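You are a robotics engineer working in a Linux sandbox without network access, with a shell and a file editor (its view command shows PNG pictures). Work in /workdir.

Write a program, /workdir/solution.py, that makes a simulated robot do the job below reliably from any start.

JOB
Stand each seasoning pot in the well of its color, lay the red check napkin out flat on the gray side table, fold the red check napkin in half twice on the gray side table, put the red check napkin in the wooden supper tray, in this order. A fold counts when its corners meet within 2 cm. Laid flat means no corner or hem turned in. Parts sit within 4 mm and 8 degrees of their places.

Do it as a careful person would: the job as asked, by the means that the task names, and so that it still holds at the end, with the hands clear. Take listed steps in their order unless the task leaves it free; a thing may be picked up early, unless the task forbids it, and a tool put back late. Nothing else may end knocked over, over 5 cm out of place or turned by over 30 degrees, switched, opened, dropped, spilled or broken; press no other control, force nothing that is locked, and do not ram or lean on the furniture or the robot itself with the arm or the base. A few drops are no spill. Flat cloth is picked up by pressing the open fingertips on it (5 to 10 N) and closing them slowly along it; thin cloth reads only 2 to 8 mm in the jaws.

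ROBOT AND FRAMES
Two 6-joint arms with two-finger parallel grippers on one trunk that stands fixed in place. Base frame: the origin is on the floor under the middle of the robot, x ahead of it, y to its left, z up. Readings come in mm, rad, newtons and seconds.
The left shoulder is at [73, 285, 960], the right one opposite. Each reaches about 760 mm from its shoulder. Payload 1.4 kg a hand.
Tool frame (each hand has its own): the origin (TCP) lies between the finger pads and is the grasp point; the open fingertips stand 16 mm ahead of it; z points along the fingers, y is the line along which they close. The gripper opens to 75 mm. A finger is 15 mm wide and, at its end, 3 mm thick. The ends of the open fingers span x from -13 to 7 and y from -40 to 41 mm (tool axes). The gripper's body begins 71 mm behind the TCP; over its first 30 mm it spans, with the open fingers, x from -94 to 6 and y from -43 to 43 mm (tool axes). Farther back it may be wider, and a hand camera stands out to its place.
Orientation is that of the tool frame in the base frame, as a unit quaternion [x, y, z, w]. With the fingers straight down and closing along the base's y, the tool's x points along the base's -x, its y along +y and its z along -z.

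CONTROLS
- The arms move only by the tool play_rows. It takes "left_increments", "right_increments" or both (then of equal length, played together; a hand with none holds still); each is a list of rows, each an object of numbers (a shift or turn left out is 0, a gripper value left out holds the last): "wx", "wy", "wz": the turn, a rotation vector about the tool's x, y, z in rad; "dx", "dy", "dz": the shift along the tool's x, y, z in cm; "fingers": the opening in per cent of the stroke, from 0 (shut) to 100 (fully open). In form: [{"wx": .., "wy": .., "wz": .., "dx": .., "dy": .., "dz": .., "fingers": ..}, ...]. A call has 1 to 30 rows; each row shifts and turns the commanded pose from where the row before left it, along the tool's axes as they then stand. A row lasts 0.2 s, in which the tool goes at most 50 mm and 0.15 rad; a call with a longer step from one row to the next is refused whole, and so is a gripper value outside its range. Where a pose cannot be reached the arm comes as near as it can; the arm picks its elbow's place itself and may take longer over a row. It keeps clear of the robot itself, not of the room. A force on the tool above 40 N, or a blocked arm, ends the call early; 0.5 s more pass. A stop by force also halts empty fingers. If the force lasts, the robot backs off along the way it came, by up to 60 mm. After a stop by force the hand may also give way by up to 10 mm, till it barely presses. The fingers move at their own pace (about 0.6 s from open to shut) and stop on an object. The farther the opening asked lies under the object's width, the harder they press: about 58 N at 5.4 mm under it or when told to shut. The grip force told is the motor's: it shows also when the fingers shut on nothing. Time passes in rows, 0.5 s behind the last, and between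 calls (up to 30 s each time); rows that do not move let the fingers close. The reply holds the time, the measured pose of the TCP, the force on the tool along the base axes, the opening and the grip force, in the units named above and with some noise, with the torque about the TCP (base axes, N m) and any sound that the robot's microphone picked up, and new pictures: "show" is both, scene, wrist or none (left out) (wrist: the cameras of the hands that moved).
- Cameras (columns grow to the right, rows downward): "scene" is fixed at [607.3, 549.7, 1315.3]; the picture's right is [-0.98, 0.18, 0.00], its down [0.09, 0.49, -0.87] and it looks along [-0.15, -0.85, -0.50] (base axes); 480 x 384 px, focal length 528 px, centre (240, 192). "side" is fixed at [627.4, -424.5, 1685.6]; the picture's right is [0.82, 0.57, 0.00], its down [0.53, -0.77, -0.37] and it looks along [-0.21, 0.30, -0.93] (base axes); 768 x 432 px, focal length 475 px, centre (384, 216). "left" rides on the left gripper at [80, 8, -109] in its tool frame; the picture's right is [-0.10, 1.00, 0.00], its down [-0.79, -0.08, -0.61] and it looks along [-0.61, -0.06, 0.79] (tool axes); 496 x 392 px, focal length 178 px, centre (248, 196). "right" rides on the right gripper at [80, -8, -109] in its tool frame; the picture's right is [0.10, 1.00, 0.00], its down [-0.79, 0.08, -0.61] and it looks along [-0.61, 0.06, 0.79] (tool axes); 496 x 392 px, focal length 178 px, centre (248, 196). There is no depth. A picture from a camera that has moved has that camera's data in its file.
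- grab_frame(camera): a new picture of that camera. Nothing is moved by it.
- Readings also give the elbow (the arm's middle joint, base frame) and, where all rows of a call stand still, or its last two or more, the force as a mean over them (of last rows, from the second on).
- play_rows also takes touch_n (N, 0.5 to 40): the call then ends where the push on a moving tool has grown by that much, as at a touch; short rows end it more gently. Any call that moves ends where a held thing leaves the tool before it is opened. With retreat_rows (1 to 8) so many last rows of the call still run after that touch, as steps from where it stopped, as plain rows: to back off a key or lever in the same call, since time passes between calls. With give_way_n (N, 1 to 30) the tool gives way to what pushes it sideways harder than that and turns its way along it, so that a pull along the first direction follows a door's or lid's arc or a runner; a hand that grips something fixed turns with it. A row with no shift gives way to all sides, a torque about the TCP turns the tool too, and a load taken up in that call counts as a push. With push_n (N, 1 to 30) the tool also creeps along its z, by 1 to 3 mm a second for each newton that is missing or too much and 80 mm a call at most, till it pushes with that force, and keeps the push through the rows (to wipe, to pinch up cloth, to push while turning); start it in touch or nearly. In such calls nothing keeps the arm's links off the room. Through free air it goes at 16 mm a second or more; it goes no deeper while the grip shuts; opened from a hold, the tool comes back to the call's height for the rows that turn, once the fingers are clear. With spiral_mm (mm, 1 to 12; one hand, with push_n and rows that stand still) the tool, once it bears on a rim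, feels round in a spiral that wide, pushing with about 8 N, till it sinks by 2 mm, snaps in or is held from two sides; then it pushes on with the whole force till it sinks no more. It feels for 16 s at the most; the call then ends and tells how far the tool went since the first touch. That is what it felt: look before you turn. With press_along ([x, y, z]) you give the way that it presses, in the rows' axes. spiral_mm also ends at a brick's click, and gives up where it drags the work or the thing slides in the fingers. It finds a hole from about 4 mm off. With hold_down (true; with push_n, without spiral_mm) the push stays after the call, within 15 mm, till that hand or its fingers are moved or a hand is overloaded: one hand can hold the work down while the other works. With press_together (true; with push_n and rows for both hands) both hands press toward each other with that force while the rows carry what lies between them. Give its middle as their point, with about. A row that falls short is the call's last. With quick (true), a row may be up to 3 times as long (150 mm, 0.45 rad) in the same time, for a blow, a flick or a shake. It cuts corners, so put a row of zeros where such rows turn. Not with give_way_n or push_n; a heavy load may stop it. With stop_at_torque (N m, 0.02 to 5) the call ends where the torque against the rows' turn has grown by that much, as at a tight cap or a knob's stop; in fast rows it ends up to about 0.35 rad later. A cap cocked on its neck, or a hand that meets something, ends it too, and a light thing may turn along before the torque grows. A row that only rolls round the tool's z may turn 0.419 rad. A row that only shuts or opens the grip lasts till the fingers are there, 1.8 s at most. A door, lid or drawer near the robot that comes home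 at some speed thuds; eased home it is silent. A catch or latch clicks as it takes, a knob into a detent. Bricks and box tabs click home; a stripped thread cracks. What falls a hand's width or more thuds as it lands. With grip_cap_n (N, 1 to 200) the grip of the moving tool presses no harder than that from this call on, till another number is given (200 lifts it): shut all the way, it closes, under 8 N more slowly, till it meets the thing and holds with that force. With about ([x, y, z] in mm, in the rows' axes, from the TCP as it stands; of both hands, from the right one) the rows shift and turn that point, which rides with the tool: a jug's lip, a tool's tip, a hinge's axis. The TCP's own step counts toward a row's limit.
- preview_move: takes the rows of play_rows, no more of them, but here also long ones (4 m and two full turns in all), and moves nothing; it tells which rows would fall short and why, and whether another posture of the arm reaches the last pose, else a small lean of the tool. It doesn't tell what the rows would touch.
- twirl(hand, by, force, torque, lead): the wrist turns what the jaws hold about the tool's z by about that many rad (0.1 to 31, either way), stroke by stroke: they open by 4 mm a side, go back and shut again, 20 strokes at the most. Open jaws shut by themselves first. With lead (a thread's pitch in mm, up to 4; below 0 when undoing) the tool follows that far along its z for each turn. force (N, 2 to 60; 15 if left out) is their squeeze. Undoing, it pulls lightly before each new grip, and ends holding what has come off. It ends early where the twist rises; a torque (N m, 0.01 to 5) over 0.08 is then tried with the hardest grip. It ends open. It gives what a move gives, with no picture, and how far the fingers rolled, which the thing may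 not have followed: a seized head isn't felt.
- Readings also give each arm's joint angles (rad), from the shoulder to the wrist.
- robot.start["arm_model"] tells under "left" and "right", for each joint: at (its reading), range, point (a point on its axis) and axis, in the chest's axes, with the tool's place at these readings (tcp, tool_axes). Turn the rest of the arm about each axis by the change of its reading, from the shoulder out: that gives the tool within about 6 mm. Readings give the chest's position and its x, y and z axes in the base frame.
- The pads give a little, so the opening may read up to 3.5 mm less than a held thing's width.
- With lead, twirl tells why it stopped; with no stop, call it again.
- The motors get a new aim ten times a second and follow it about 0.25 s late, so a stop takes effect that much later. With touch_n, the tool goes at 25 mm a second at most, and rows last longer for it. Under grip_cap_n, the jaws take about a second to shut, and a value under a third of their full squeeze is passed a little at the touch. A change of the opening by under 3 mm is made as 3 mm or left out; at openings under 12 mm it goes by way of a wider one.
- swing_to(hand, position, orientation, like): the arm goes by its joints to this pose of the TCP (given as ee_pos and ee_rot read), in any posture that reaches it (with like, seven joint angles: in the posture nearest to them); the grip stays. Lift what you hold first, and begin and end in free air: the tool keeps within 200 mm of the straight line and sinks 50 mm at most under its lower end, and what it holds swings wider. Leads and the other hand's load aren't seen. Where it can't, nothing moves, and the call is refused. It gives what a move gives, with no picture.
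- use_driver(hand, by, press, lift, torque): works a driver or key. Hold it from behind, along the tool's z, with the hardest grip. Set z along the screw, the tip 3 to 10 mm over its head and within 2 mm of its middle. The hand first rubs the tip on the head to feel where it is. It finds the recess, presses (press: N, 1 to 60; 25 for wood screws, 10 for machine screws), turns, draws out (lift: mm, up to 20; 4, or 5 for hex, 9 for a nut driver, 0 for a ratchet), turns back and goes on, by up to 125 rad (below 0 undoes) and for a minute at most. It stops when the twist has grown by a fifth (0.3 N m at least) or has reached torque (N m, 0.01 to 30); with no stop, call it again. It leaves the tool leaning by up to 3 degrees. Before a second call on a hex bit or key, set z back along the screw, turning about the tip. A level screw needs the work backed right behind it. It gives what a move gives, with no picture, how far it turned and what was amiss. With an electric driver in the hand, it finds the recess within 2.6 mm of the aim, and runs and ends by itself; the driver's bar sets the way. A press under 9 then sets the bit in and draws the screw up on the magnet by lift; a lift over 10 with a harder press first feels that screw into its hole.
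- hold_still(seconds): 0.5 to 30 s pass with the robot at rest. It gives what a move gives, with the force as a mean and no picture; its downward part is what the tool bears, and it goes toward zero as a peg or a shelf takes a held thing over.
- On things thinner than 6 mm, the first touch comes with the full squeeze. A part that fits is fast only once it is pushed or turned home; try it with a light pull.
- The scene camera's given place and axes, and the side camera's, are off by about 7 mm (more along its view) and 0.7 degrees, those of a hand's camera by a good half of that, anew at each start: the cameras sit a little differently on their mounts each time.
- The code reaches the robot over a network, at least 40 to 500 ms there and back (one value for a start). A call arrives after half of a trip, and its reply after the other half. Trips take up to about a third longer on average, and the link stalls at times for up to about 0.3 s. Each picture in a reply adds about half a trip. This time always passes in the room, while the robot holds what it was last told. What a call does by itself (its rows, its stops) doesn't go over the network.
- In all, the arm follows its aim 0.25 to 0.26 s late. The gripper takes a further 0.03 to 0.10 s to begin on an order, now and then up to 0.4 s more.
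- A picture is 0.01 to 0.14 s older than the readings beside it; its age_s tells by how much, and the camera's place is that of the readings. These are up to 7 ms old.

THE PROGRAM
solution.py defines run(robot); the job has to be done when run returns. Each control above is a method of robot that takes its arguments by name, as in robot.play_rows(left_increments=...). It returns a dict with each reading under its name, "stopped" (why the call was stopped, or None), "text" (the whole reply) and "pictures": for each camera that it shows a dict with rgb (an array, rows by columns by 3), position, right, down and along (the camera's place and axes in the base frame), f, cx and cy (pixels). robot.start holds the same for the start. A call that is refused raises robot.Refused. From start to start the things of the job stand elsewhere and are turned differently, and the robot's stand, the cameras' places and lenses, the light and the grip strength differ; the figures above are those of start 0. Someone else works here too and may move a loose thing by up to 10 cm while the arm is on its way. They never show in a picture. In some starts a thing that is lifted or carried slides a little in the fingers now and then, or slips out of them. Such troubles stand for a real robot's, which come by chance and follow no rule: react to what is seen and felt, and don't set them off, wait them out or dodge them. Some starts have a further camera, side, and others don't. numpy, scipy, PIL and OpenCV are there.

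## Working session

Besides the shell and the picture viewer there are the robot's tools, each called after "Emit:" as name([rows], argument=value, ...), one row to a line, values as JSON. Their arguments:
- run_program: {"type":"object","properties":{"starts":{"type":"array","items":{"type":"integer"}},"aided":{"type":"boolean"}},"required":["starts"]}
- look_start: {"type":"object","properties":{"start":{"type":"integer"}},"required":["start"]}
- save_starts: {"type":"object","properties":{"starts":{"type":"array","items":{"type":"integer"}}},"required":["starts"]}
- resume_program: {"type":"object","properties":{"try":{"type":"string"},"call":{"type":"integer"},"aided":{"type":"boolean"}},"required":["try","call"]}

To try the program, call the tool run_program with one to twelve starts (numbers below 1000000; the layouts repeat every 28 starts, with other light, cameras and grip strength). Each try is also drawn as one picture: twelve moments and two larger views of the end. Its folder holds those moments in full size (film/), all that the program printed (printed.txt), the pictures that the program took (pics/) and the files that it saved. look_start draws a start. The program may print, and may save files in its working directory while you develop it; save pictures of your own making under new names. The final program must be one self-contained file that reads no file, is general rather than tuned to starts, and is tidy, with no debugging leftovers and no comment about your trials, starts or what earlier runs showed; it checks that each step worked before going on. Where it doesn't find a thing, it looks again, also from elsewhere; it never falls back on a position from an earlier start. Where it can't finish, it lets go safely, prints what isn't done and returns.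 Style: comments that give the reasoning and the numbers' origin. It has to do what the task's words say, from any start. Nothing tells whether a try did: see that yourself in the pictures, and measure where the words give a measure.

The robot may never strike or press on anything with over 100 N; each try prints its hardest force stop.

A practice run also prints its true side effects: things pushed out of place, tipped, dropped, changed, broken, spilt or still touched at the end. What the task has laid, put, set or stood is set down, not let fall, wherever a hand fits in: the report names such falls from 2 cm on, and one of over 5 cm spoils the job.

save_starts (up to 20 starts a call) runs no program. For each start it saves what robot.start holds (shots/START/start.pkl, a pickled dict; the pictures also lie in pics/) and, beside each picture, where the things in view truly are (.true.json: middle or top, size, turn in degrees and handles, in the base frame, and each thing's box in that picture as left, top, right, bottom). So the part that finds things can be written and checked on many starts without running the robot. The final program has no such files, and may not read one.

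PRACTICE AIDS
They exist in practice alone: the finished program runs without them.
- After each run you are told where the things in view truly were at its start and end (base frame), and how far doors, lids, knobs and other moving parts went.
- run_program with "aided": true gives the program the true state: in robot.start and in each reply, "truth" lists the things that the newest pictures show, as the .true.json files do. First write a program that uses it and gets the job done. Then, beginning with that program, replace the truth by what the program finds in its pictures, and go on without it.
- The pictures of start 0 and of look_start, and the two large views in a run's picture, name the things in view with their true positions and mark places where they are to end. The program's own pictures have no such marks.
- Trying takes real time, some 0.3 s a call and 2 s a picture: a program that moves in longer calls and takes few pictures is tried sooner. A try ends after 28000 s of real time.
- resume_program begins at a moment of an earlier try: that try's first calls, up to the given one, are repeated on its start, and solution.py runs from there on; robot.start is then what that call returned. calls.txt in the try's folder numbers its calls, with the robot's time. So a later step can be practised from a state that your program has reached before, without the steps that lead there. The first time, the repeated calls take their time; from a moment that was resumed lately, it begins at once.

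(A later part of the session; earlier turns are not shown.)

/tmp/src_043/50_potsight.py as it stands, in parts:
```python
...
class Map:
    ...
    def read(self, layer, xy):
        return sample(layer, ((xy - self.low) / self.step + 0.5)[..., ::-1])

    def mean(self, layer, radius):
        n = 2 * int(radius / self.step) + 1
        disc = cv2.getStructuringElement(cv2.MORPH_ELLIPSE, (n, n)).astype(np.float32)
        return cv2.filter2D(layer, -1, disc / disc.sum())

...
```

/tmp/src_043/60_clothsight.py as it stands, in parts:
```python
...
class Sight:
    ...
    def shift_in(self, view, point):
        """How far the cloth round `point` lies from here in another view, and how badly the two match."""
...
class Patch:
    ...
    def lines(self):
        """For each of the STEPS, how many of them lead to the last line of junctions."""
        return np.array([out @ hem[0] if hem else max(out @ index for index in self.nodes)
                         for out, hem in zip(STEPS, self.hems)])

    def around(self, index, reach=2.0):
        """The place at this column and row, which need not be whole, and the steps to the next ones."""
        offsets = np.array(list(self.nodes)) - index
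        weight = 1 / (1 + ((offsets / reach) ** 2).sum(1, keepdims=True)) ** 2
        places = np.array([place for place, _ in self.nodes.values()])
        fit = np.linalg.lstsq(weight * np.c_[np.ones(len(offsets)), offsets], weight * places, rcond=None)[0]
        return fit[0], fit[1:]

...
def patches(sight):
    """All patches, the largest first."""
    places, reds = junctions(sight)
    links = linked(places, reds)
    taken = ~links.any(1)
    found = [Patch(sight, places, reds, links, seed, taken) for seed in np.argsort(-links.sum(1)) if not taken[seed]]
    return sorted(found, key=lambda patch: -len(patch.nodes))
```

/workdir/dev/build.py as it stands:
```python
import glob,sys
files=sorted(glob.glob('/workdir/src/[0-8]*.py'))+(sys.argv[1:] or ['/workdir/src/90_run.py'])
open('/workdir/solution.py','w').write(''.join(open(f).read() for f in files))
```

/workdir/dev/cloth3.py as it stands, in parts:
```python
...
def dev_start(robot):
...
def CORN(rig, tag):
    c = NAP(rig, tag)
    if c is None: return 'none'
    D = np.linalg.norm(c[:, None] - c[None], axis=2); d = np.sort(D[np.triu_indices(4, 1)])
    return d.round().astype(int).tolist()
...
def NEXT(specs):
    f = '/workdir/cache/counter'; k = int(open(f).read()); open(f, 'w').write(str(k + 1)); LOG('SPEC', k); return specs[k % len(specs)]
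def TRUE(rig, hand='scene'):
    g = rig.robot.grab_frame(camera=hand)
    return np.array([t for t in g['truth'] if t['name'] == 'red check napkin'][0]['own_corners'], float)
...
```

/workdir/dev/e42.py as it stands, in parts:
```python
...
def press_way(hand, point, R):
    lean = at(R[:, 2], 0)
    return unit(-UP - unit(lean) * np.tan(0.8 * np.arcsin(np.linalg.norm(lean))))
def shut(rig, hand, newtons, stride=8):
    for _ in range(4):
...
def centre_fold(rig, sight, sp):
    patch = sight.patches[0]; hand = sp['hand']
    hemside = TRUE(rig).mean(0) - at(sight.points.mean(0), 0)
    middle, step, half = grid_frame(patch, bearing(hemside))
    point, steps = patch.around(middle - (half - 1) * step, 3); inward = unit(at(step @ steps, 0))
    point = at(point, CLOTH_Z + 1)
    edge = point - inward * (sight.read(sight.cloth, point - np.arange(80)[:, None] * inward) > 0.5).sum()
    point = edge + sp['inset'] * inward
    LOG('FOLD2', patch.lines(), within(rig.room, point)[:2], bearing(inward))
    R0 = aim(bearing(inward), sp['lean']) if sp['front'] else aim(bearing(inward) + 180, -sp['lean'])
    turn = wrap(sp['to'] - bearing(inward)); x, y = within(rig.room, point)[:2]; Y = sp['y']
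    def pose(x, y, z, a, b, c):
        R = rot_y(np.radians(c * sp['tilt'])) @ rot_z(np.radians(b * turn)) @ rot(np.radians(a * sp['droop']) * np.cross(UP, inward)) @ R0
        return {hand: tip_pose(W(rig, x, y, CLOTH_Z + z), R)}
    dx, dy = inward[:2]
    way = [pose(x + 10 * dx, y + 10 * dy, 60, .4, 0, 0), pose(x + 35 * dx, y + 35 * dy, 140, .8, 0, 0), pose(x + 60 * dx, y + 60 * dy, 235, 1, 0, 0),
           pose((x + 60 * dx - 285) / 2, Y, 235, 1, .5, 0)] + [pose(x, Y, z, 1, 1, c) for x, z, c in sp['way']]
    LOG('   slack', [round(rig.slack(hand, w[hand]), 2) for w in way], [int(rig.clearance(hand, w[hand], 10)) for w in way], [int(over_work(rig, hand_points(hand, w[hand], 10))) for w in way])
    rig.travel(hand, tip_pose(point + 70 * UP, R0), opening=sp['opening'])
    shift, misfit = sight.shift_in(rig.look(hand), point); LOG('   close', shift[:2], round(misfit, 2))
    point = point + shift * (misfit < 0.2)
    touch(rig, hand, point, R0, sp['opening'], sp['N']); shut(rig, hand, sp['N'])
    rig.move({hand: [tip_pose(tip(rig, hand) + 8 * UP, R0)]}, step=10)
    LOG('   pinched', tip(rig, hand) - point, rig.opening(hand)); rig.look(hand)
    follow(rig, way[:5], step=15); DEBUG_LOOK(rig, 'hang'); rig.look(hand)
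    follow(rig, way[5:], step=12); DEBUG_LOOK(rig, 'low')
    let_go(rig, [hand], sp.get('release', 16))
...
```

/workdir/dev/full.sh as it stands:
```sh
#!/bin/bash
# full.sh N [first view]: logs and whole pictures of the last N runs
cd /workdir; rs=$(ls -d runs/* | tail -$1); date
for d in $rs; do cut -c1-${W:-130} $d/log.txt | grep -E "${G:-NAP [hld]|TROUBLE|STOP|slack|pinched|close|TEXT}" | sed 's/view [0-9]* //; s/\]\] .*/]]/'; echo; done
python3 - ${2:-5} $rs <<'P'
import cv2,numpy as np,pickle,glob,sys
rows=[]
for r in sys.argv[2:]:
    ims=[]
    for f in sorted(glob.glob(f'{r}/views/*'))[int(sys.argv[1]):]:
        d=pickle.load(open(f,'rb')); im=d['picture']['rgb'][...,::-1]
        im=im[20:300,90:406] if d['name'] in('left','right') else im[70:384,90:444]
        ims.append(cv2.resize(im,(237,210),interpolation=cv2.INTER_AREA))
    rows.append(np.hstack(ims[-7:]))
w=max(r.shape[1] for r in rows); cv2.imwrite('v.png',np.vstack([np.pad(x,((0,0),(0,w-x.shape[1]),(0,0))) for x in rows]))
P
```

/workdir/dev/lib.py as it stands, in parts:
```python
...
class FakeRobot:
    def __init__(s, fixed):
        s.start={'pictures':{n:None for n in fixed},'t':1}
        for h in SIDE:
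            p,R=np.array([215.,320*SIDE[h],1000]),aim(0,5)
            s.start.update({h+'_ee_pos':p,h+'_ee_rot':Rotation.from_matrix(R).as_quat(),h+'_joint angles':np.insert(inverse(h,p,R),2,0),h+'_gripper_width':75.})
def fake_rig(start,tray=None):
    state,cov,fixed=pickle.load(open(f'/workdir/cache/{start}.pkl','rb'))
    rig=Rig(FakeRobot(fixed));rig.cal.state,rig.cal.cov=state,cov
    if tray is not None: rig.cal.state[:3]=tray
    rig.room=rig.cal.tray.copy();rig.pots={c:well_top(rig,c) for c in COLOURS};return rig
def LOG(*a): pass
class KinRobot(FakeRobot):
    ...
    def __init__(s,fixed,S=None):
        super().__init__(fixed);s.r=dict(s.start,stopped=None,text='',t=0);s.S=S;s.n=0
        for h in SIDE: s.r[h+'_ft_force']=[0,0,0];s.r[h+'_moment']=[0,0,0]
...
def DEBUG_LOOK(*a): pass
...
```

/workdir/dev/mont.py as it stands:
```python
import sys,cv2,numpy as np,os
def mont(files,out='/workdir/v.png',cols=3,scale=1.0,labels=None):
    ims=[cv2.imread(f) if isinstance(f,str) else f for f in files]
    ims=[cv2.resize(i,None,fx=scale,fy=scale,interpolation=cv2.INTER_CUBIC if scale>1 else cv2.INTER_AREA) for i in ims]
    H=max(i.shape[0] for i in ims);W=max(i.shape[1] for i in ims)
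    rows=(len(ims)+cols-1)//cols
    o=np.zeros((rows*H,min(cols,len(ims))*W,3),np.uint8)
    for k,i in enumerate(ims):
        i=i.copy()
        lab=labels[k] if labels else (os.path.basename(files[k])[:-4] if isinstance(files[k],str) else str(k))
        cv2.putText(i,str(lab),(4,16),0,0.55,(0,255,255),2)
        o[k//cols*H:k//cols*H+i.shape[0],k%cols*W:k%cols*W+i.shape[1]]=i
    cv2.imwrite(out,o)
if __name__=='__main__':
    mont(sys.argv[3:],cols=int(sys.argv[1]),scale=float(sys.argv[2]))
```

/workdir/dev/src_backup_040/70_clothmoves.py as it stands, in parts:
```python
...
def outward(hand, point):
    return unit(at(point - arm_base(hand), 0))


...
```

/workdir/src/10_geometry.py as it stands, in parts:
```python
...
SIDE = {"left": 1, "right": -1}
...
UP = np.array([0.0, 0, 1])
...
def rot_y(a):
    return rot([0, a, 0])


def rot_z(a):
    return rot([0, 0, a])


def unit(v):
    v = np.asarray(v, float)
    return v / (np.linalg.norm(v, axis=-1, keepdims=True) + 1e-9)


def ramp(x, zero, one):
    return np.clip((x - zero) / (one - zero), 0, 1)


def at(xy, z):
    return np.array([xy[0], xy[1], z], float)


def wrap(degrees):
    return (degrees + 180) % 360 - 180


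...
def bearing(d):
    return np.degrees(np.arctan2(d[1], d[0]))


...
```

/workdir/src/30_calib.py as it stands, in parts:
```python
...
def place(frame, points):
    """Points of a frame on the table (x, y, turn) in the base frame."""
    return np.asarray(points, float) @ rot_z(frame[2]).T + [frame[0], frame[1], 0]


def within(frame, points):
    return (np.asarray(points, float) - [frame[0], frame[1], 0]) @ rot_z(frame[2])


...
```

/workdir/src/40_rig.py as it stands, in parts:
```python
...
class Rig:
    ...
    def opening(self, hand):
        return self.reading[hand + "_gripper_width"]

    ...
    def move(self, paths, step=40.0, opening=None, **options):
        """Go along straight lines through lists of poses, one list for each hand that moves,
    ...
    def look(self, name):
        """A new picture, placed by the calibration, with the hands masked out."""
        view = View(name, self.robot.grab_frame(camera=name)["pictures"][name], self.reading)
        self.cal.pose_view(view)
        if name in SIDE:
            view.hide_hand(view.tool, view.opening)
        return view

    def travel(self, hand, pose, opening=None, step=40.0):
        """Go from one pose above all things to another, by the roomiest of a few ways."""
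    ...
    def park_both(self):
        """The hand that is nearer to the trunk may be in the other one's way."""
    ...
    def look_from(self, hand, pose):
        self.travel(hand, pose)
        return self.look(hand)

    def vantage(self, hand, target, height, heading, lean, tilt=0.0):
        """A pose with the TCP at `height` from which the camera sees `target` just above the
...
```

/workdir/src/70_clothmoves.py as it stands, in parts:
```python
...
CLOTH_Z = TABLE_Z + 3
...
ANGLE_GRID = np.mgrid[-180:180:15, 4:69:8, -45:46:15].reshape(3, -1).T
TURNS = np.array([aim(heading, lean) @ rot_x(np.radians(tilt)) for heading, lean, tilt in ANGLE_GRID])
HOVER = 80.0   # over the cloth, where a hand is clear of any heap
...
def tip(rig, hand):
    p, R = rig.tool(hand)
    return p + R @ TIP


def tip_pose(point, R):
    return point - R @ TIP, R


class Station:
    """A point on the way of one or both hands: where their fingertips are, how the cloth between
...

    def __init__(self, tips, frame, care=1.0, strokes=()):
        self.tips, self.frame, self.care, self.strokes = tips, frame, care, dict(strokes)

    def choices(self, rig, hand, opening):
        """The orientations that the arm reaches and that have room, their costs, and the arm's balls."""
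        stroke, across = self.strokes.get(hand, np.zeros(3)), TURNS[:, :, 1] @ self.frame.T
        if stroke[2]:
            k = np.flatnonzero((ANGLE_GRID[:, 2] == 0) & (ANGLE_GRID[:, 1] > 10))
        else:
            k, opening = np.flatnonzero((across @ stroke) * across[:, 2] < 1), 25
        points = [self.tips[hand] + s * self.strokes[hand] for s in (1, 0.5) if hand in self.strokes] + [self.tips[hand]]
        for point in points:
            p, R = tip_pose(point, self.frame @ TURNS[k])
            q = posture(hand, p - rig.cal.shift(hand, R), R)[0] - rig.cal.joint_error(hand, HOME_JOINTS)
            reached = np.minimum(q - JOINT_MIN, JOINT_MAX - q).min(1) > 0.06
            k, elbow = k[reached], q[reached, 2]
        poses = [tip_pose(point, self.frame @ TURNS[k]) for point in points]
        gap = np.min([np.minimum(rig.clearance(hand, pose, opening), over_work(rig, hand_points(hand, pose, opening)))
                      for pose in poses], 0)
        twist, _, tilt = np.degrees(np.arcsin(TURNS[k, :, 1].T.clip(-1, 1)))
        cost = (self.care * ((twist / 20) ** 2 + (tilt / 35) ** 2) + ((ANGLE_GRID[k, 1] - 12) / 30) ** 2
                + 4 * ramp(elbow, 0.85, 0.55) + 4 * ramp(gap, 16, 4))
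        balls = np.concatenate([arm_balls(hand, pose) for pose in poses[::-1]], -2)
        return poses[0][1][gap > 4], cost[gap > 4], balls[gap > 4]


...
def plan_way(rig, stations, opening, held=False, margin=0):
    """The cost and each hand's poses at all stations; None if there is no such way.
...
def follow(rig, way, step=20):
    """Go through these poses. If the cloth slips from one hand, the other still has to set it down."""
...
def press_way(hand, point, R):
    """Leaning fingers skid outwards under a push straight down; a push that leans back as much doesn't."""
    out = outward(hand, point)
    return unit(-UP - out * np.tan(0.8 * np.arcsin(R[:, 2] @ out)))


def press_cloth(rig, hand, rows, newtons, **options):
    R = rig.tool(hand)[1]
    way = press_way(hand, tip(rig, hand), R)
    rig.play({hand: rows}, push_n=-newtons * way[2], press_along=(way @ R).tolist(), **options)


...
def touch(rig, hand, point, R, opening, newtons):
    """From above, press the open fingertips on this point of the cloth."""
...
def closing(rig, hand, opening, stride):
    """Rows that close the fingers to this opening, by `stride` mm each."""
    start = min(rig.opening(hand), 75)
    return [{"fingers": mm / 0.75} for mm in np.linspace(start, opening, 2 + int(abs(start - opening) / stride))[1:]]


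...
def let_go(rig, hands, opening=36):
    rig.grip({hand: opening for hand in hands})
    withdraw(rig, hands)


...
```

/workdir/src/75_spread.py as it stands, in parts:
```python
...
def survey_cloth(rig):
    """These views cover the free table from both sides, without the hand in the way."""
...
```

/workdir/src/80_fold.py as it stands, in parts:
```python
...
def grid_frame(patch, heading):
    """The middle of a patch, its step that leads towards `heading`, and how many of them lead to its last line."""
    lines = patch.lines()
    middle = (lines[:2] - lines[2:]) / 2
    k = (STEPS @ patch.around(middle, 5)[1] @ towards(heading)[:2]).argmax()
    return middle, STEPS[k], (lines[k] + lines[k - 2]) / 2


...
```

Emit:
resume_program(try="076_start108", call=328, aided=true)

```text
start 108: the program crashed; ended at 542 s after 15 calls; force stops 0; side effects: none; picture: runs/091_start108/film.png
truly, at the start (base frame, mm): white seasoning pot middle [388.0, -359.0, 768.0], turned -174.0 degrees; black seasoning pot middle [417.0, -159.0, 768.0], turned 23.0 degrees; red seasoning pot middle [397.0, -442.0, 768.0], turned -106.0 degrees; green seasoning pot middle [351.0, -240.0, 768.0], turned 18.0 degrees; red check napkin middle [528.0, 26.0, 759.0], its own corners [[471.0, 19.0, 745.0], [530.0, -49.0, 741.0], [580.0, -23.0, 745.0], [505.0, 168.0, 742.0]], 23% lying open; gray side table top [535.0, 115.0, 740.0], turned -90.0 degrees; wooden supper tray top [607.0, -330.0, 745.0], turned -90.0 degrees; wooden supper tray middle [580.0, -330.0, 752.0], turned -90.0 degrees; piston ring middle [470.0, 220.0, 744.0], turned -90.0 degrees; hand wheel middle [397.0, 335.0, 747.0], turned -90.0 degrees; roll of ground lamb middle [560.0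, 217.0, 777.0], turned -90.0 degrees; piston middle [475.0, 305.0, 757.0], turned -90.0 degrees; small ceramic coaster middle [560.0, 217.0, 743.0], turned 0.0 degrees; stuffer barrel middle [560.0, 299.0, 782.0], turned -90.0 degrees; stuffing nozzle middle [400.0, 432.0, 750.0], turned 0.0 degrees
truly, at the end (base frame, mm): white seasoning pot middle [469.0, -249.0, 774.0], turned 171.0 degrees; black seasoning pot middle [469.0, -302.0, 774.0], turned 23.0 degrees; red seasoning pot middle [470.0, -356.0, 774.0], turned -31.0 degrees; green seasoning pot middle [470.0, -411.0, 774.0], turned 18.0 degrees; red check napkin middle [455.0, -18.0, 743.0], its own corners [[391.0, 125.0, 741.0], [383.0, -153.0, 741.0], [376.0, -157.0, 741.0], [395.0, 131.0, 742.0]], 49% lying open; gray side table top [535.0, 115.0, 740.0], turned -90.0 degrees; wooden supper tray top [607.0, -330.0, 745.0], turned -90.0 degrees; hand wheel middle [397.0, 335.0, 747.0], turned -90.0 degrees; stuffing nozzle middle [400.0, 432.0, 750.0], turned 0.0 degrees; piston middle [475.0, 305.0, 757.0], turned -90.0 degrees; spindle middle [405.0, 540.0, 784.0], turned 0.0 degrees; piston ring middle [470.0, 220.0, 744.0], turned -90.0 degrees; spindle holder middle [405.0, 540.0, 755.0], turned -90.0 degrees; stuffer barrel middle [560.0, 299.0, 782.0], turned -90.0 degrees; stuffer base middle [523.0, 435.0, 820.0], turned -90.0 degrees; roll of ground lamb middle [560.0, 217.0, 777.0], turned -90.0 degrees
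Traceback (most recent call last):
  File "solution.py", line 2003, in run
    centre_fold(rig, sight, sp)
    ~~~~~~~~~~~^^^^^^^^^^^^^^^^
  File "solution.py", line 1990, in centre_fold
    rig.travel(hand, tip_pose(point + 70 * UP, R0), opening=sp['opening'])
    ~~~~~~~~~~^^^^^^^^^^^^^^^^^^^^^^^^^^^^^^^^^^^^^^^^^^^^^^^^^^^^^^^^^^^^
  File "solution.py", line 690, in travel
    raise Trouble(f"the {hand} hand has no way to {pose[0].round()}")
<run_path>.Trouble: the right hand has no way to [522. -18. 830.]
```

```bash
cd /workdir && dev/full.sh 1
```

```text
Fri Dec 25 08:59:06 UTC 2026
   slack [np.float64(0.39), np.float64(0.9), np.float64(0.8), np.float64(1.12), np.float64(0.84), np.float64(0.76), np.float64(0.6
Traceback (most recent call last):
  File "<stdin>", line 9, in <module>
ValueError: need at least one array to concatenate
```

View /workdir/v.png

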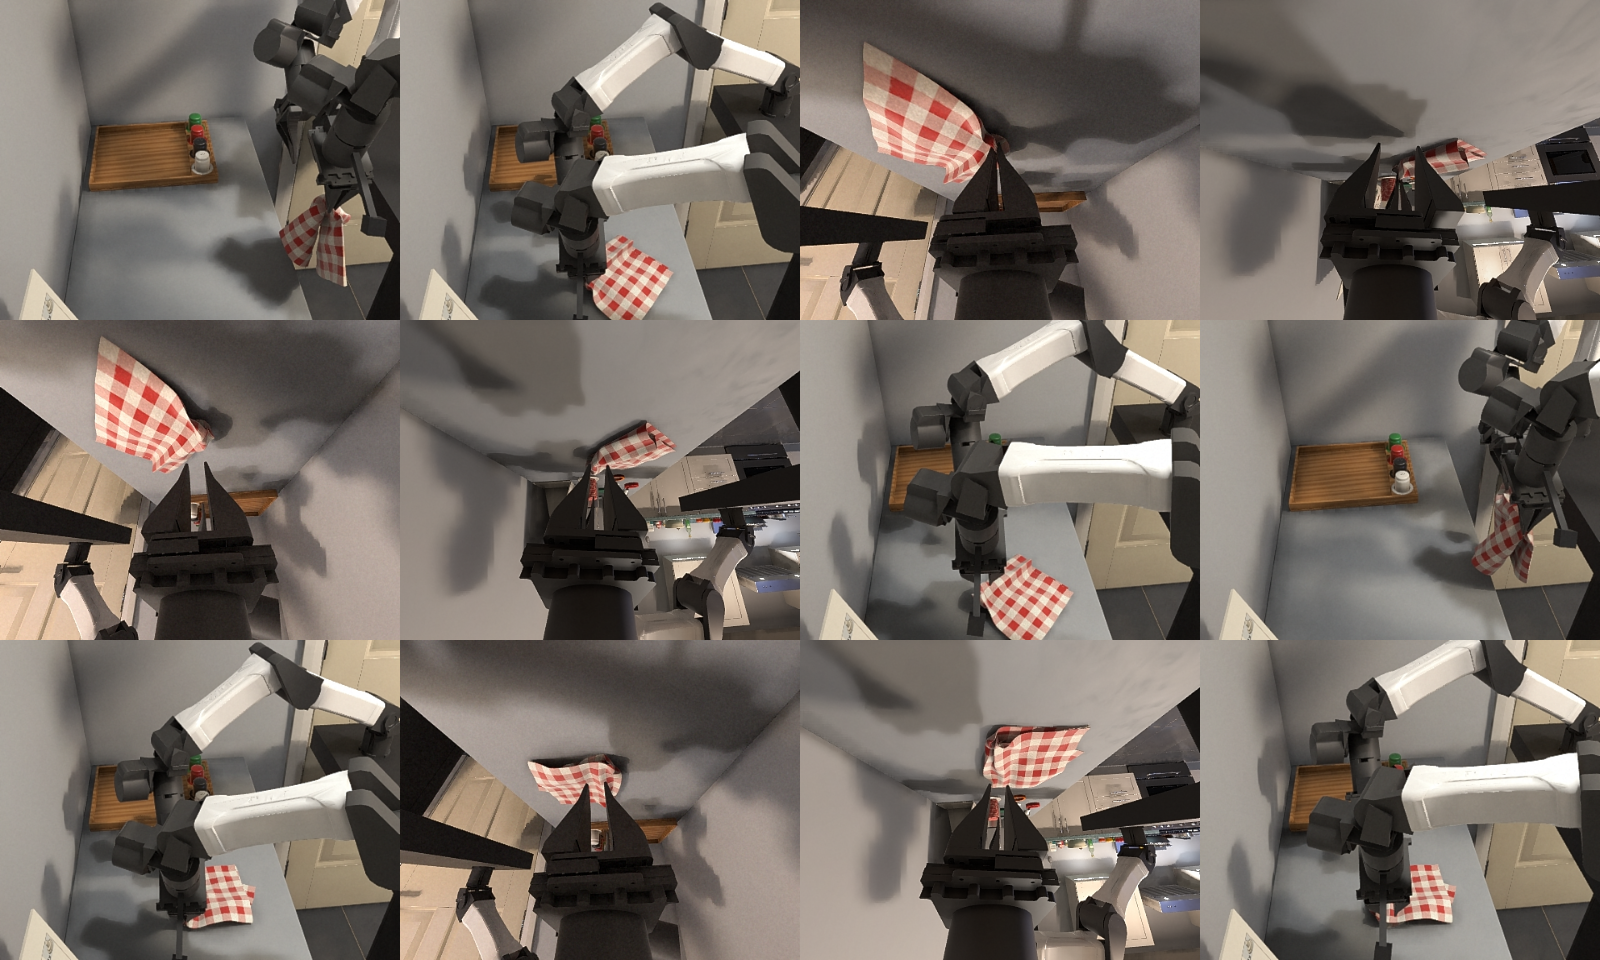

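```bash
cd /workdir && sed -i 's/\[round(rig.slack(hand, w\[hand\]), 2) for w in way\]/[int(100 * rig.slack(hand, w[hand])) for w in way]/' dev/e42.py && python3 dev/build.py dev/devtools.py dev/cloth3.py dev/e42.py
cat > cache/specs <<'EOF'
[dict(dict(hand='right', front=False, lean=-15, inset=14, droop=40, to=-90, y=300, opening=56, N=7, tilt=35, way=((-285,235,0),(-285,80,.5),(-240,45,1),(-140,22,1),(-10,10,1))), **d) for d in (dict(), dict(front=True, lean=35, to=90, droop=40))]
EOF
echo 0 > cache/counter
```

```text
(no output)
```

Emit:
resume_program(try="076_start108", call=328, aided=true)

```text
start 108: the program crashed; ended at 565 s after 32 calls; force stops 0; side effects: check napkin is still touched; picture: runs/092_start108/film.png
truly, at the start (base frame, mm): white seasoning pot middle [388.0, -359.0, 768.0], turned -174.0 degrees; black seasoning pot middle [417.0, -159.0, 768.0], turned 23.0 degrees; red seasoning pot middle [397.0, -442.0, 768.0], turned -106.0 degrees; green seasoning pot middle [351.0, -240.0, 768.0], turned 18.0 degrees; red check napkin middle [528.0, 26.0, 759.0], its own corners [[471.0, 19.0, 745.0], [530.0, -49.0, 741.0], [580.0, -23.0, 745.0], [505.0, 168.0, 742.0]], 23% lying open; gray side table top [535.0, 115.0, 740.0], turned -90.0 degrees; wooden supper tray top [607.0, -330.0, 745.0], turned -90.0 degrees; wooden supper tray middle [580.0, -330.0, 752.0], turned -90.0 degrees; piston ring middle [470.0, 220.0, 744.0], turned -90.0 degrees; hand wheel middle [397.0, 335.0, 747.0], turned -90.0 degrees; roll of ground lamb middle [560.0, 217.0, 777.0], turned -90.0 degrees; piston middle [475.0, 305.0, 757.0], turned -90.0 degrees; small ceramic coaster middle [560.0, 217.0, 743.0], turned 0.0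 degrees; stuffer barrel middle [560.0, 299.0, 782.0], turned -90.0 degrees; stuffing nozzle middle [400.0, 432.0, 750.0], turned 0.0 degrees
truly, at the end (base frame, mm): white seasoning pot middle [469.0, -249.0, 774.0], turned 171.0 degrees; black seasoning pot middle [469.0, -302.0, 774.0], turned 23.0 degrees; red seasoning pot middle [470.0, -356.0, 774.0], turned -31.0 degrees; green seasoning pot middle [470.0, -411.0, 774.0], turned 18.0 degrees; red check napkin middle [299.0, -42.0, 890.0], its own corners [[281.0, -26.0, 788.0], [297.0, -41.0, 789.0], [324.0, -54.0, 799.0], [280.0, -57.0, 804.0]], 13% lying open; gray side table top [535.0, 115.0, 740.0], turned -90.0 degrees; wooden supper tray top [607.0, -330.0, 745.0], turned -90.0 degrees; hand wheel middle [397.0, 335.0, 747.0], turned -90.0 degrees; stuffing nozzle middle [400.0, 432.0, 750.0], turned 0.0 degrees; piston middle [475.0, 305.0, 757.0], turned -90.0 degrees; spindle middle [405.0, 540.0, 784.0], turned 0.0 degrees; piston ring middle [470.0, 220.0, 744.0], turned -90.0 degrees; spindle holder middle [405.0, 540.0, 755.0], turned -90.0 degrees; stuffer barrel middle [560.0, 299.0, 782.0], turned -90.0 degrees; stuffer base middle [523.0, 435.0, 820.0], turned -90.0 degrees; roll of ground lamb middle [560.0, 217.0, 777.0], turned -90.0 degrees
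Traceback (most recent call last):
  File "solution.py", line 2003, in run
    centre_fold(rig, sight, sp)
    ~~~~~~~~~~~^^^^^^^^^^^^^^^^
  File "solution.py", line 1997, in centre_fold
    follow(rig, way[5:], step=12); DEBUG_LOOK(rig, 'low')
    ~~~~~~^^^^^^^^^^^^^^^^^^^^^^^
  File "solution.py", line 1407, in follow
    stopped = rig.move(paths(way), step=step)
  File "solution.py", line 634, in move
    raise Trouble(f"the {hand} hand has no way to {poses[-1][0].round()}")
<run_path>.Trouble: the right hand has no way to [583. -41. 765.]
```

Emit:
resume_program(try="076_start107", call=497, aided=true)

```text
start 107: the program crashed; ended at 866 s after 32 calls; force stops 0; side effects: check napkin is still touched; picture: runs/093_start107/film.png
truly, at the start (base frame, mm): white seasoning pot middle [347.0, -409.0, 768.0], turned -23.0 degrees; black seasoning pot middle [411.0, -123.0, 768.0], turned -8.0 degrees; red seasoning pot middle [346.0, -208.0, 768.0], turned 118.0 degrees; green seasoning pot middle [311.0, -274.0, 768.0], turned -51.0 degrees; red check napkin middle [560.0, 12.0, 757.0], its own corners [[490.0, 22.0, 741.0], [504.0, -73.0, 741.0], [638.0, -16.0, 744.0], [568.0, 128.0, 741.0]], 25% lying open; gray side table top [485.0, 115.0, 740.0], turned -90.0 degrees; wooden supper tray top [557.0, -330.0, 745.0], turned -90.0 degrees; wooden supper tray middle [530.0, -330.0, 752.0], turned -90.0 degrees; piston ring middle [420.0, 220.0, 744.0], turned -90.0 degrees; roll of ground lamb middle [510.0, 217.0, 777.0], turned -90.0 degrees; small ceramic coaster middle [510.0, 217.0, 743.0], turned 0.0 degrees; hand wheel middle [347.0, 335.0, 747.0], turned -90.0 degrees; piston middle [425.0, 305.0, 757.0], turned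 -90.0 degrees; stuffer barrel middle [510.0, 299.0, 782.0], turned -90.0 degrees
truly, at the end (base frame, mm): white seasoning pot middle [420.0, -249.0, 774.0], turned -38.0 degrees; black seasoning pot middle [418.0, -302.0, 774.0], turned -8.0 degrees; red seasoning pot middle [418.0, -356.0, 774.0], turned 178.0 degrees; green seasoning pot middle [418.0, -410.0, 774.0], turned -51.0 degrees; red check napkin middle [385.0, -13.0, 818.0], its own corners [[380.0, 19.0, 741.0], [403.0, 13.0, 745.0], [390.0, -54.0, 741.0], [374.0, -54.0, 741.0]], 12% lying open; gray side table top [485.0, 115.0, 740.0], turned -90.0 degrees; wooden supper tray top [557.0, -330.0, 745.0], turned -90.0 degrees; hand wheel middle [347.0, 335.0, 747.0], turned -90.0 degrees; piston ring middle [420.0, 220.0, 744.0], turned -90.0 degrees; roll of ground lamb middle [510.0, 217.0, 777.0], turned -90.0 degrees; small ceramic coaster middle [510.0, 217.0, 743.0], turned 0.0 degrees; piston middle [425.0, 305.0, 757.0], turned -90.0 degrees; stuffer barrel middle [510.0, 299.0, 782.0], turned -90.0 degrees; stuffer base middle [473.0, 435.0, 820.0], turned -90.0 degrees; wooden supper tray middle [530.0, -330.0, 752.0], turned -90.0 degrees; leaflet middle [629.0, 435.0, 887.0], turned -90.0 degrees
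Traceback (most recent call last):
  File "solution.py", line 2003, in run
    centre_fold(rig, sight, sp)
    ~~~~~~~~~~~^^^^^^^^^^^^^^^^
  File "solution.py", line 1997, in centre_fold
    follow(rig, way[5:], step=12); DEBUG_LOOK(rig, 'low')
    ~~~~~~^^^^^^^^^^^^^^^^^^^^^^^
  File "solution.py", line 1407, in follow
    stopped = rig.move(paths(way), step=step)
  File "solution.py", line 634, in move
    raise Trouble(f"the {hand} hand has no way to {poses[-1][0].round()}")
<run_path>.Trouble: the right hand has no way to [534. -25. 766.]
```

```bash
cd /workdir && dev/full.sh 2
```

```text
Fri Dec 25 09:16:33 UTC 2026
   slack [83, 96, 83, 91, 79, 62, 47, 47, -100] [138, 147, 124, 85, 94, 110, 75, 20, -8] [91, 151, 202, 202, 202, 59, 16, -6, -18]
   close [2.5 1.5] 0.02
   pinched [5.  3.9 5.8] 2.2
NAP hang [[-304, 304, 788], [-288, 289, 789], [-262, 276, 799], [-305, 273, 804]]

   slack [97, 34, -31, -19, 2, 37, -1, -100, -100] [60, 114, 138, 97, 44, 69, 104, 86, -24] [94, 174, 212, 212, 212, 108, 63, 40, 
   close [ 0.7 -1.3] 0.06
   pinched [1.9 3.7 2.3] 1.8
   TEXT ['right hand out of reach, approached as far as the arm can: row 14 (row 14: joint 4 at its end (1 is at the shoulder); sh
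   TEXT ['right hand out of reach, approached as far as the arm can: row 1 (row 1: joint 4 at its end (1 is at the shoulder); shor
NAP hang [[-154, 351, 741], [-132, 346, 745], [-144, 278, 741], [-160, 278, 741]]
```

View /workdir/v.png

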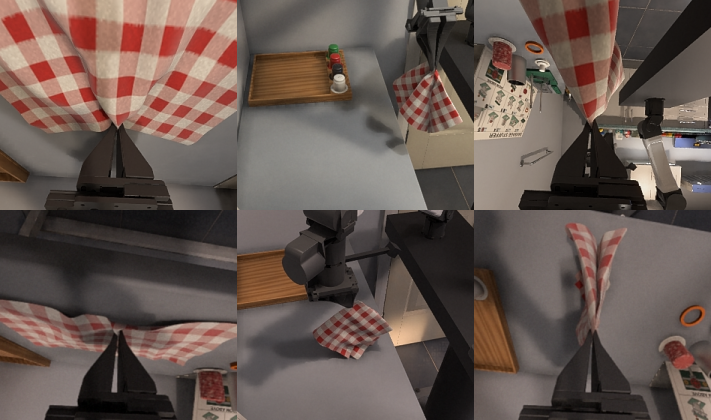

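```bash
cd /workdir && sed -n 1,200p dev/lib.py | head -70; python3 - <<'EOF'
s=open('src/70_clothmoves.py').read()
s=s.replace('''    def __init__(self, tips, frame, care=1.0, strokes=()):
        self.tips, self.frame, self.care, self.strokes = tips, frame, care, dict(strokes)
''','''    def __init__(self, tips, frame, care=1.0, strokes=(), lean=None):
        self.tips, self.frame, self.care, self.strokes, self.lean = tips, frame, care, dict(strokes), lean
''')
s=s.replace('''        cost = (self.care * ((twist / 20) ** 2 + (tilt / 35) ** 2) + ((ANGLE_GRID[k, 1] - 12) / 30) ** 2
                + 4 * ramp(elbow, 0.85, 0.55) + 4 * ramp(gap, 16, 4))
''','''        lean = ((ANGLE_GRID[k, 1] - 12) / 30 if self.lean is None
                else (np.degrees(np.arctan2(TURNS[k, 0, 2], -TURNS[k, 2, 2])) - self.lean) / 10)
        cost = self.care * ((twist / 20) ** 2 + (tilt / 35) ** 2) + lean ** 2 + 4 * ramp(elbow, 0.85, 0.55) + 4 * ramp(gap, 16, 4)
''')
s=s.replace('''    out = outward(hand, point)
    return unit(-UP - out * np.tan(0.8 * np.arcsin(R[:, 2] @ out)))
''','''    lean = at(R[:, 2], 0)
    return unit(-UP - unit(lean) * np.tan(0.8 * np.arcsin(np.linalg.norm(lean))))
''')
open('src/70_clothmoves.py','w').write(s)
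EOF
```

```text
import glob,pickle,sys,json
sys.path.insert(0,'/workdir/dev')
for _f in sorted(glob.glob('/workdir/src/[0-8]*.py')): exec(compile(open(_f).read(),_f,'exec'))
np.set_printoptions(precision=2,suppress=True,linewidth=170)
from mont import mont
def truth_of(i):
    th={}
    for f in glob.glob(f'/workdir/shots/{i}/pics/*.true.json'):
        for t in json.load(open(f))['things']: th[t['name']+('_top' if 'top' in t else '')]=t
    return th
def load_view(f):
    d=pickle.load(open(f,'rb'));v=View(d['name'],d['picture'],d['reading']);v.camera=d['camera'];v.d=d;v.file=f
    if v.name in SIDE: v.tool=d['tool'];v.hide_hand(v.tool,v.opening)
    v.truth={t['name']:t for t in d['truth'] or [] if 'centre' in t}
    return v
def bgr(im): return np.clip(im[...,::-1],0,255).astype(np.uint8)
def ortho(v,x0,x1,y0,y1,res=1.,z=742):
    X,Y=np.meshgrid(np.arange(x1,x0,-res),np.arange(y1,y0,-res),indexing='ij')
    im=bgr(sample(v.image,v.project(np.stack([X,Y,0*X+z],-1)))*1.3).copy()
    for x in range(int(x0)//50*50+50,int(x1),50):
        for y in range(int(y0)//50*50+50,int(y1),50): cv2.circle(im,(int((y1-y)/res),int((x1-x)/res)),1,(255,255,0),-1)
        cv2.putText(im,str(x),(0,int((x1-x)/res)),0,.35,(255,255,0))
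    for y in range(int(y0)//50*50+50,int(y1),50): cv2.putText(im,str(y),(int((y1-y)/res)-10,im.shape[0]-3),0,.35,(255,255,0))
    n=v.truth.get('red check napkin')
    if n:
        for i,c in enumerate(n['own_corners']):
            c=v.on_plane(v.project(np.array(c,float)),z);cv2.putText(im,str(i),(int((y1-c[1])/res)+3,int((x1-c[0])/res)),0,.4,(0,255,0));cv2.circle(im,(int((y1-c[1])/res),int((x1-c[0])/res)),2,(0,255,0),-1)
    return im
class FakeRobot:
    def __init__(s, fixed):
        s.start={'pictures':{n:None for n in fixed},'t':1}
        for h in SIDE:
            p,R=np.array([215.,320*SIDE[h],1000]),aim(0,5)
            s.start.update({h+'_ee_pos':p,h+'_ee_rot':Rotation.from_matrix(R).as_quat(),h+'_joint angles':np.insert(inverse(h,p,R),2,0),h+'_gripper_width':75.})
def fake_rig(start,tray=None):
    state,cov,fixed=pickle.load(open(f'/workdir/cache/{start}.pkl','rb'))
    rig=Rig(FakeRobot(fixed));rig.cal.state,rig.cal.cov=state,cov
    if tray is not None: rig.cal.state[:3]=tray
    rig.room=rig.cal.tray.copy();rig.pots={c:well_top(rig,c) for c in COLOURS};return rig
def LOG(*a): pass
class KinRobot(FakeRobot):
    """kinematic stand-in, to catch slips of the pen; pictures: a flat image warped from a Sight"""
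    Refused=RuntimeError
    def __init__(s,fixed,S=None):
        super().__init__(fixed);s.r=dict(s.start,stopped=None,text='',t=0);s.S=S;s.n=0
        for h in SIDE: s.r[h+'_ft_force']=[0,0,0];s.r[h+'_moment']=[0,0,0]
    def play_rows(s,**k):
        s.r=dict(s.r);s.n+=1
        for h in SIDE:
            rows=k.get(h+'_increments')
            if not rows: continue
            assert 1<=len(rows)<=30
            p,R=read_pose(s.r,h)
            for row in rows:
                d=np.array([10*row.get(a,0) for a in ('dx','dy','dz')]);w=[row.get(a,0) for a in ('wx','wy','wz')]
                assert np.linalg.norm(d)<=50 and np.linalg.norm(w)<=.15,row
                json.dumps(row)
                p=p+R@d;R=R@rot(w)
                if 'fingers' in row: assert 0<=row['fingers']<=100;s.r[h+'_gripper_width']=max(row['fingers']*.75,1.5)
            q=inverse(h,p,R)
            s.r.update({h+'_ee_pos':p,h+'_ee_rot':Rotation.from_matrix(R).as_quat()})
            if q is not None: s.r[h+'_joint angles']=np.insert(q,2,0)
        return s.r
    def preview_move(s,**k):
        assert all(len(r)<=30 for r in k.values());json.dumps(k);return {'text':'every row is in reach'}
    def grab_frame(s,camera):
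        p,R=read_pose(s.r,camera if camera in SIDE else 'right');g=-SIDE.get(camera,-1)
        A=R@np.array([[.1*g,1,0],[-.79,.08*g,-.61],[-.61,.06*g,.79]]).T
        pic=dict(rgb=np.full((392,496,3),120,np.uint8),position=p+R@[80,-8*g,-109],right=A[:,0],down=A[:,1],along=A[:,2],f=178,cx=248,cy=196)
        if s.S is not None and camera in SIDE:
```

```bash
cd /workdir && cat > dev/e43.py <<'EOF'
CAL_RUN = '076'
def shut(rig, hand, newtons, stride=8):
    for _ in range(4):
        press_cloth(rig, hand, closing(rig, hand, 0, stride), newtons)
        if not rig.reading['stopped']: break
def centre_plan(rig, hand, point, inward, to, sp, Y):
    turn = wrap(to - bearing(inward)); x, y = within(rig.room, point)[:2]; dx, dy = inward[:2]
    def st(x, y, z, a, b, c, care):
        F = rot_y(np.radians(c * sp['tilt'])) @ rot_z(np.radians(b * turn + bearing(inward)))
        return Station({hand: W(rig, x, y, CLOTH_Z + z)}, F, care, lean=sp['lean'] - a * sp['droop'])
    H = sp['H']; x1 = x + 50 * dx
    sts = [Station({hand: point}, rot_z(np.radians(bearing(inward))), 20, {hand: HOVER * UP}, sp['lean']),
           st(x + 10 * dx, y + 10 * dy, 60, .4, 0, 0, 3), st(x + 30 * dx, y + 30 * dy, 140, .8, 0, 0, 3), st(x1, y + 50 * dy, H, 1, 0, 0, 2),
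           st(x1 + (-285 - x1) / 3, Y, H, 1, 1 / 3, 0, .5), st(x1 + (-285 - x1) * 2 / 3, Y, H, 1, 2 / 3, 0, .5), st(-285, Y, H, 1, 1, 0, 1)]
    sts += [st(x, Y, z, 1, 1, c, 3) for x, z, c in sp['way']]
    plan = plan_way(rig, sts, sp['opening'])
    return plan and (plan[0], plan[1], hand, to, sts)
def describe(plan):
    return round(plan[0]), plan[2], plan[3], [tuple(int(a) for a in (np.degrees(np.arctan2((s.frame.T @ p[plan[2]][1])[0, 2], -(s.frame.T @ p[plan[2]][1])[2, 2])), np.degrees(np.arcsin(p[plan[2]][1][2, 1])))) for p, s in zip(plan[1], plan[4])]
def centre_fold(rig, sight, sp):
    patch = sight.patches[0]
    hemside = TRUE(rig).mean(0) - at(sight.points.mean(0), 0)
    middle, step, half = grid_frame(patch, bearing(hemside))
    point, steps = patch.around(middle - (half - 1) * step, 3); inward = unit(at(step @ steps, 0))
    point = at(point, CLOTH_Z + 1)
    edge = point - inward * (sight.read(sight.cloth, point - np.arange(80)[:, None] * inward) > 0.5).sum()
    point = edge + sp['inset'] * inward
    LOG('FOLD2', patch.lines(), within(rig.room, point)[:2], bearing(inward))
    plans = [centre_plan(rig, hand, point, inward, to, sp, Y) for hand in SIDE for to in (90, -90) for Y in (300,)]
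    plan = min(filter(None, plans), key=lambda p: p[0]); LOG('   slack', describe(plan)); _, way, hand = plan[:3]
    R0 = way[0][hand][1]
    rig.travel(hand, tip_pose(point + 70 * UP, R0), opening=sp['opening'])
    shift, misfit = sight.shift_in(rig.look(hand), point); LOG('   close', shift[:2], round(misfit, 2))
    point = point + shift * (misfit < 0.2)
    touch(rig, hand, point, R0, sp['opening'], sp['N']); shut(rig, hand, sp['N'])
    rig.move({hand: [tip_pose(tip(rig, hand) + 8 * UP, R0)]}, step=10)
    LOG('   pinched', tip(rig, hand) - point, rig.opening(hand)); rig.look(hand)
    follow(rig, way[1:7], step=15); DEBUG_LOOK(rig, 'hang'); rig.look(hand)
    follow(rig, way[7:], step=12); DEBUG_LOOK(rig, 'low')
    let_go(rig, [hand], sp.get('release', 16))
def run(robot):
    rig = dev_start(robot)
    sp = NEXT(eval(open('/workdir/cache/specs').read())); LOG(sp)
    sight = survey_cloth(rig); a = CORN(rig, 'before')
    centre_fold(rig, sight, sp)
    rig.park_both(); rig.look_from('right', rig.vantage('right', W(rig, -120, 300, 740), 900, 5, 0))
    print({k: v for k, v in sp.items() if k != 'way'}, a[:2], CORN(rig, 'done'))
EOF
cat > cache/specs <<'EOF'
[dict(dict(lean=40, inset=14, droop=35, H=215, opening=56, N=7, tilt=35, way=((-285,140,0),(-285,80,.4),(-240,45,.8),(-140,22,1),(-10,10,1))), **d) for d in (dict(), dict(lean=-15, droop=25))]
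EOF
cat > dev/t41.py <<'EOF'
from lib import *
def W(rig, x, y, z): return place(rig.room, [x, y, z])
exec(open('/workdir/dev/e43.py').read())
S=eval(open('/workdir/cache/specs').read())
for t in ((580,-380),(530,-330),(480,-330),(530,-480),(580,-480)):
    rig=fake_rig(0,[*t,0]); print(t)
    for sp,x,inw in ((S[0],-190,1),(S[1],-70,-1)):
        ps=[centre_plan(rig,h,W(rig,x,313,744),np.array([inw,0,0.]),to,sp,300) for h in SIDE for to in (90,-90)]
        print('  ',[p and round(p[0]) for p in ps], describe(min(filter(None,ps),key=lambda p:p[0])) if any(ps) else None)
EOF
cd dev && python3 t41.py
```

```text
(580, -380)
   [75, 54, 16, 20] (16, 'right', 90, [(36, 0), (28, 0), (12, 0), (12, 0), (4, 0), (4, 0), (3, 0), (4, 0), (4, 14), (4, 28), (12, 20), (11, -9)])
   [20, 167, 45, 13] (13, 'right', -90, [(-20, 0), (-28, 0), (-36, 0), (-36, 0), (-36, 0), (-43, 0), (-43, 0), (-44, 0), (-44, 14), (-43, 28), (-38, 22), (-51, 0)])
(530, -330)
   [34, 18, 14, 26] (14, 'right', 90, [(36, 0), (28, 0), (12, 0), (12, 0), (4, 0), (4, 0), (3, 0), (4, 0), (4, 14), (4, 28), (4, 20), (3, -9)])
   [10, 105, 68, 9] (9, 'right', -90, [(-20, 0), (-28, 0), (-36, 0), (-36, 0), (-36, 0), (-43, 0), (-43, 0), (-44, 0), (-44, 14), (-43, 28), (-38, 22), (-41, 11)])
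(480, -330)
   [39, 26, 22, 37] (22, 'right', 90, [(12, 0), (12, 0), (12, 0), (4, 0), (4, 0), (4, 0), (7, 14), (4, 14), (4, 28), (4, 28), (4, 20), (12, 5)])
   [11, 140, 124, 11] (11, 'right', -90, [(-20, 0), (-28, 0), (-36, 0), (-36, 12), (-41, 23), (-41, 23), (-41, 23), (-41, 23), (-38, 26), (-43, 28), (-44, 35), (-44, 23)])
(530, -480)
   [119, 87, 9, 10] (9, 'right', 90, [(36, 0), (28, 0), (12, 0), (4, 0), (4, 0), (4, 0), (3, 0), (4, 0), (4, 14), (4, 28), (4, 20), (4, 5)])
   [32, 333, 29, 9] (9, 'right', -90, [(-20, 0), (-28, 0), (-36, 0), (-36, 0), (-36, 0), (-43, 0), (-43, 0), (-44, 0), (-44, 14), (-43, 28), (-38, 22), (-41, 11)])
(580, -480)
   [158, 129, 13, 13] (13, 'right', 90, [(36, 0), (28, 0), (12, 0), (4, 0), (4, 0), (4, 0), (3, 0), (4, 0), (4, 14), (4, 28), (4, 20), (3, -9)])
   [68, 370, 24, 13] (13, 'right', -90, [(-20, 0), (-28, 0), (-36, 0), (-36, 0), (-36, 0), (-43, 0), (-43, 0), (-44, 0), (-44, 14), (-43, 28), (-38, 22), (-51, 0)])
```

```bash
cd /workdir && sed -i 's/(-10,10,1)/(-22,10,1)/' cache/specs && python3 dev/build.py dev/devtools.py dev/cloth3.py dev/e43.py && echo 0 > cache/counter
```

```text
(no output)
```

Emit:
resume_program(try="076_start107", call=497, aided=true)

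```text
start 107: the program ran to its end; ended at 889 s after 38 calls; force stops 0; side effects: none; picture: runs/094_start107/film.png
truly, at the start (base frame, mm): white seasoning pot middle [347.0, -409.0, 768.0], turned -23.0 degrees; black seasoning pot middle [411.0, -123.0, 768.0], turned -8.0 degrees; red seasoning pot middle [346.0, -208.0, 768.0], turned 118.0 degrees; green seasoning pot middle [311.0, -274.0, 768.0], turned -51.0 degrees; red check napkin middle [560.0, 12.0, 757.0], its own corners [[490.0, 22.0, 741.0], [504.0, -73.0, 741.0], [638.0, -16.0, 744.0], [568.0, 128.0, 741.0]], 25% lying open; gray side table top [485.0, 115.0, 740.0], turned -90.0 degrees; wooden supper tray top [557.0, -330.0, 745.0], turned -90.0 degrees; wooden supper tray middle [530.0, -330.0, 752.0], turned -90.0 degrees; piston ring middle [420.0, 220.0, 744.0], turned -90.0 degrees; roll of ground lamb middle [510.0, 217.0, 777.0], turned -90.0 degrees; small ceramic coaster middle [510.0, 217.0, 743.0], turned 0.0 degrees; hand wheel middle [347.0, 335.0, 747.0], turned -90.0 degrees; piston middle [425.0, 305.0, 757.0], turned -90.0 degrees; stuffer barrel middle [510.0, 299.0, 782.0], turned -90.0 degrees
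truly, at the end (base frame, mm): white seasoning pot middle [420.0, -249.0, 774.0], turned -38.0 degrees; black seasoning pot middle [418.0, -302.0, 774.0], turned -8.0 degrees; red seasoning pot middle [418.0, -356.0, 774.0], turned 178.0 degrees; green seasoning pot middle [418.0, -410.0, 774.0], turned -51.0 degrees; red check napkin middle [385.0, -28.0, 743.0], its own corners [[443.0, 119.0, 741.0], [440.0, 110.0, 749.0], [460.0, -162.0, 745.0], [456.0, -167.0, 742.0]], 48% lying open; gray side table top [485.0, 115.0, 740.0], turned -90.0 degrees; wooden supper tray top [557.0, -330.0, 745.0], turned -90.0 degrees; hand wheel middle [347.0, 335.0, 747.0], turned -90.0 degrees; piston ring middle [420.0, 220.0, 744.0], turned -90.0 degrees; roll of ground lamb middle [510.0, 217.0, 777.0], turned -90.0 degrees; small ceramic coaster middle [510.0, 217.0, 743.0], turned 0.0 degrees; piston middle [425.0, 305.0, 757.0], turned -90.0 degrees; wooden supper tray middle [530.0, -330.0, 752.0], turned -90.0 degrees; stuffer barrel middle [510.0, 299.0, 782.0], turned -90.0 degrees; stuffer base middle [473.0, 435.0, 820.0], turned -90.0 degrees; leaflet middle [629.0, 435.0, 887.0], turned -90.0 degrees
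{'lean': 40, 'inset': 14, 'droop': 35, 'H': 215, 'opening': 56, 'N': 7, 'tilt': 35} [8, 13] [7, 12, 273, 278, 282, 286]
```

Emit:
resume_program(try="076_start108", call=328, aided=true)

```text
start 108: the program ran to its end; ended at 590 s after 40 calls; force stops 0; side effects: none; picture: runs/095_start108/film.png
truly, at the start (base frame, mm): white seasoning pot middle [388.0, -359.0, 768.0], turned -174.0 degrees; black seasoning pot middle [417.0, -159.0, 768.0], turned 23.0 degrees; red seasoning pot middle [397.0, -442.0, 768.0], turned -106.0 degrees; green seasoning pot middle [351.0, -240.0, 768.0], turned 18.0 degrees; red check napkin middle [528.0, 26.0, 759.0], its own corners [[471.0, 19.0, 745.0], [530.0, -49.0, 741.0], [580.0, -23.0, 745.0], [505.0, 168.0, 742.0]], 23% lying open; gray side table top [535.0, 115.0, 740.0], turned -90.0 degrees; wooden supper tray top [607.0, -330.0, 745.0], turned -90.0 degrees; wooden supper tray middle [580.0, -330.0, 752.0], turned -90.0 degrees; piston ring middle [470.0, 220.0, 744.0], turned -90.0 degrees; hand wheel middle [397.0, 335.0, 747.0], turned -90.0 degrees; roll of ground lamb middle [560.0, 217.0, 777.0], turned -90.0 degrees; piston middle [475.0, 305.0, 757.0], turned -90.0 degrees; small ceramic coaster middle [560.0, 217.0, 743.0], turned 0.0 degrees; stuffer barrel middle [560.0, 299.0, 782.0], turned -90.0 degrees; stuffing nozzle middle [400.0, 432.0, 750.0], turned 0.0 degrees
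truly, at the end (base frame, mm): white seasoning pot middle [469.0, -249.0, 774.0], turned 171.0 degrees; black seasoning pot middle [469.0, -302.0, 774.0], turned 23.0 degrees; red seasoning pot middle [470.0, -356.0, 774.0], turned -31.0 degrees; green seasoning pot middle [470.0, -411.0, 774.0], turned 18.0 degrees; red check napkin middle [455.0, -17.0, 743.0], its own corners [[391.0, 125.0, 741.0], [383.0, -153.0, 741.0], [376.0, -157.0, 741.0], [395.0, 131.0, 742.0]], 49% lying open; gray side table top [535.0, 115.0, 740.0], turned -90.0 degrees; wooden supper tray top [607.0, -330.0, 745.0], turned -90.0 degrees; piston ring middle [470.0, 220.0, 744.0], turned -90.0 degrees; roll of ground lamb middle [560.0, 217.0, 777.0], turned -90.0 degrees; hand wheel middle [397.0, 335.0, 747.0], turned -90.0 degrees; small ceramic coaster middle [560.0, 217.0, 743.0], turned 0.0 degrees; stuffing nozzle middle [400.0, 432.0, 750.0], turned 0.0 degrees; wooden supper tray middle [580.0, -330.0, 752.0], turned -90.0 degrees; piston middle [475.0, 305.0, 757.0], turned -90.0 degrees; spindle middle [405.0, 540.0, 784.0], turned 0.0 degrees; stuffer barrel middle [560.0, 299.0, 782.0], turned -90.0 degrees
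{'lean': -15, 'inset': 14, 'droop': 25, 'H': 215, 'opening': 56, 'N': 7, 'tilt': 35} [7, 8] [7, 8, 278, 282, 284, 289]
```

```bash
cd /workdir && W=170 dev/full.sh 2
```

```text
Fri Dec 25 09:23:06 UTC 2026
   slack (14, 'right', 90, [(36, 0), (28, 0), (12, 0), (12, 0), (4, 0), (4, 0), (3, 0), (4, 0), (4, 14), (4, 28), (12, 20), (3, -9)])
   close [ 1.6 -1.2] 0.06
   pinched [1.9 4.7 2.2] 0.0
NAP hang [[-91, 451, 741], [-94, 442, 749], [-74, 170, 745], [-78, 165, 742]]
NAP low [[-91, 451, 741], [-94, 442, 749], [-74, 170, 745], [-78, 165, 742]]
NAP done [[-91, 451, 741], [-94, 442, 749], [-74, 170, 745], [-78, 165, 742]]

   slack (13, 'left', 90, [(-20, 0), (-28, 0), (-36, 0), (-36, 0), (-36, 0), (-44, 0), (-43, 0), (-44, 0), (-44, -14), (-43, -28), (-45, -24), (-51, 0)])
   close [ 8.  -9.5] 0.04
   STOP ['left'] stopped in row 7 (left hand): the held thing left the tool; the commanded pose is now the  556.0
   pinched [-1.6 -0.6 -4.4] 0.0
NAP hang [[-194, 457, 741], [-202, 179, 741], [-209, 175, 741], [-190, 463, 742]]
NAP low [[-194, 457, 741], [-202, 179, 741], [-209, 175, 741], [-190, 463, 742]]
NAP done [[-194, 457, 741], [-202, 179, 741], [-209, 175, 741], [-190, 463, 742]]
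```

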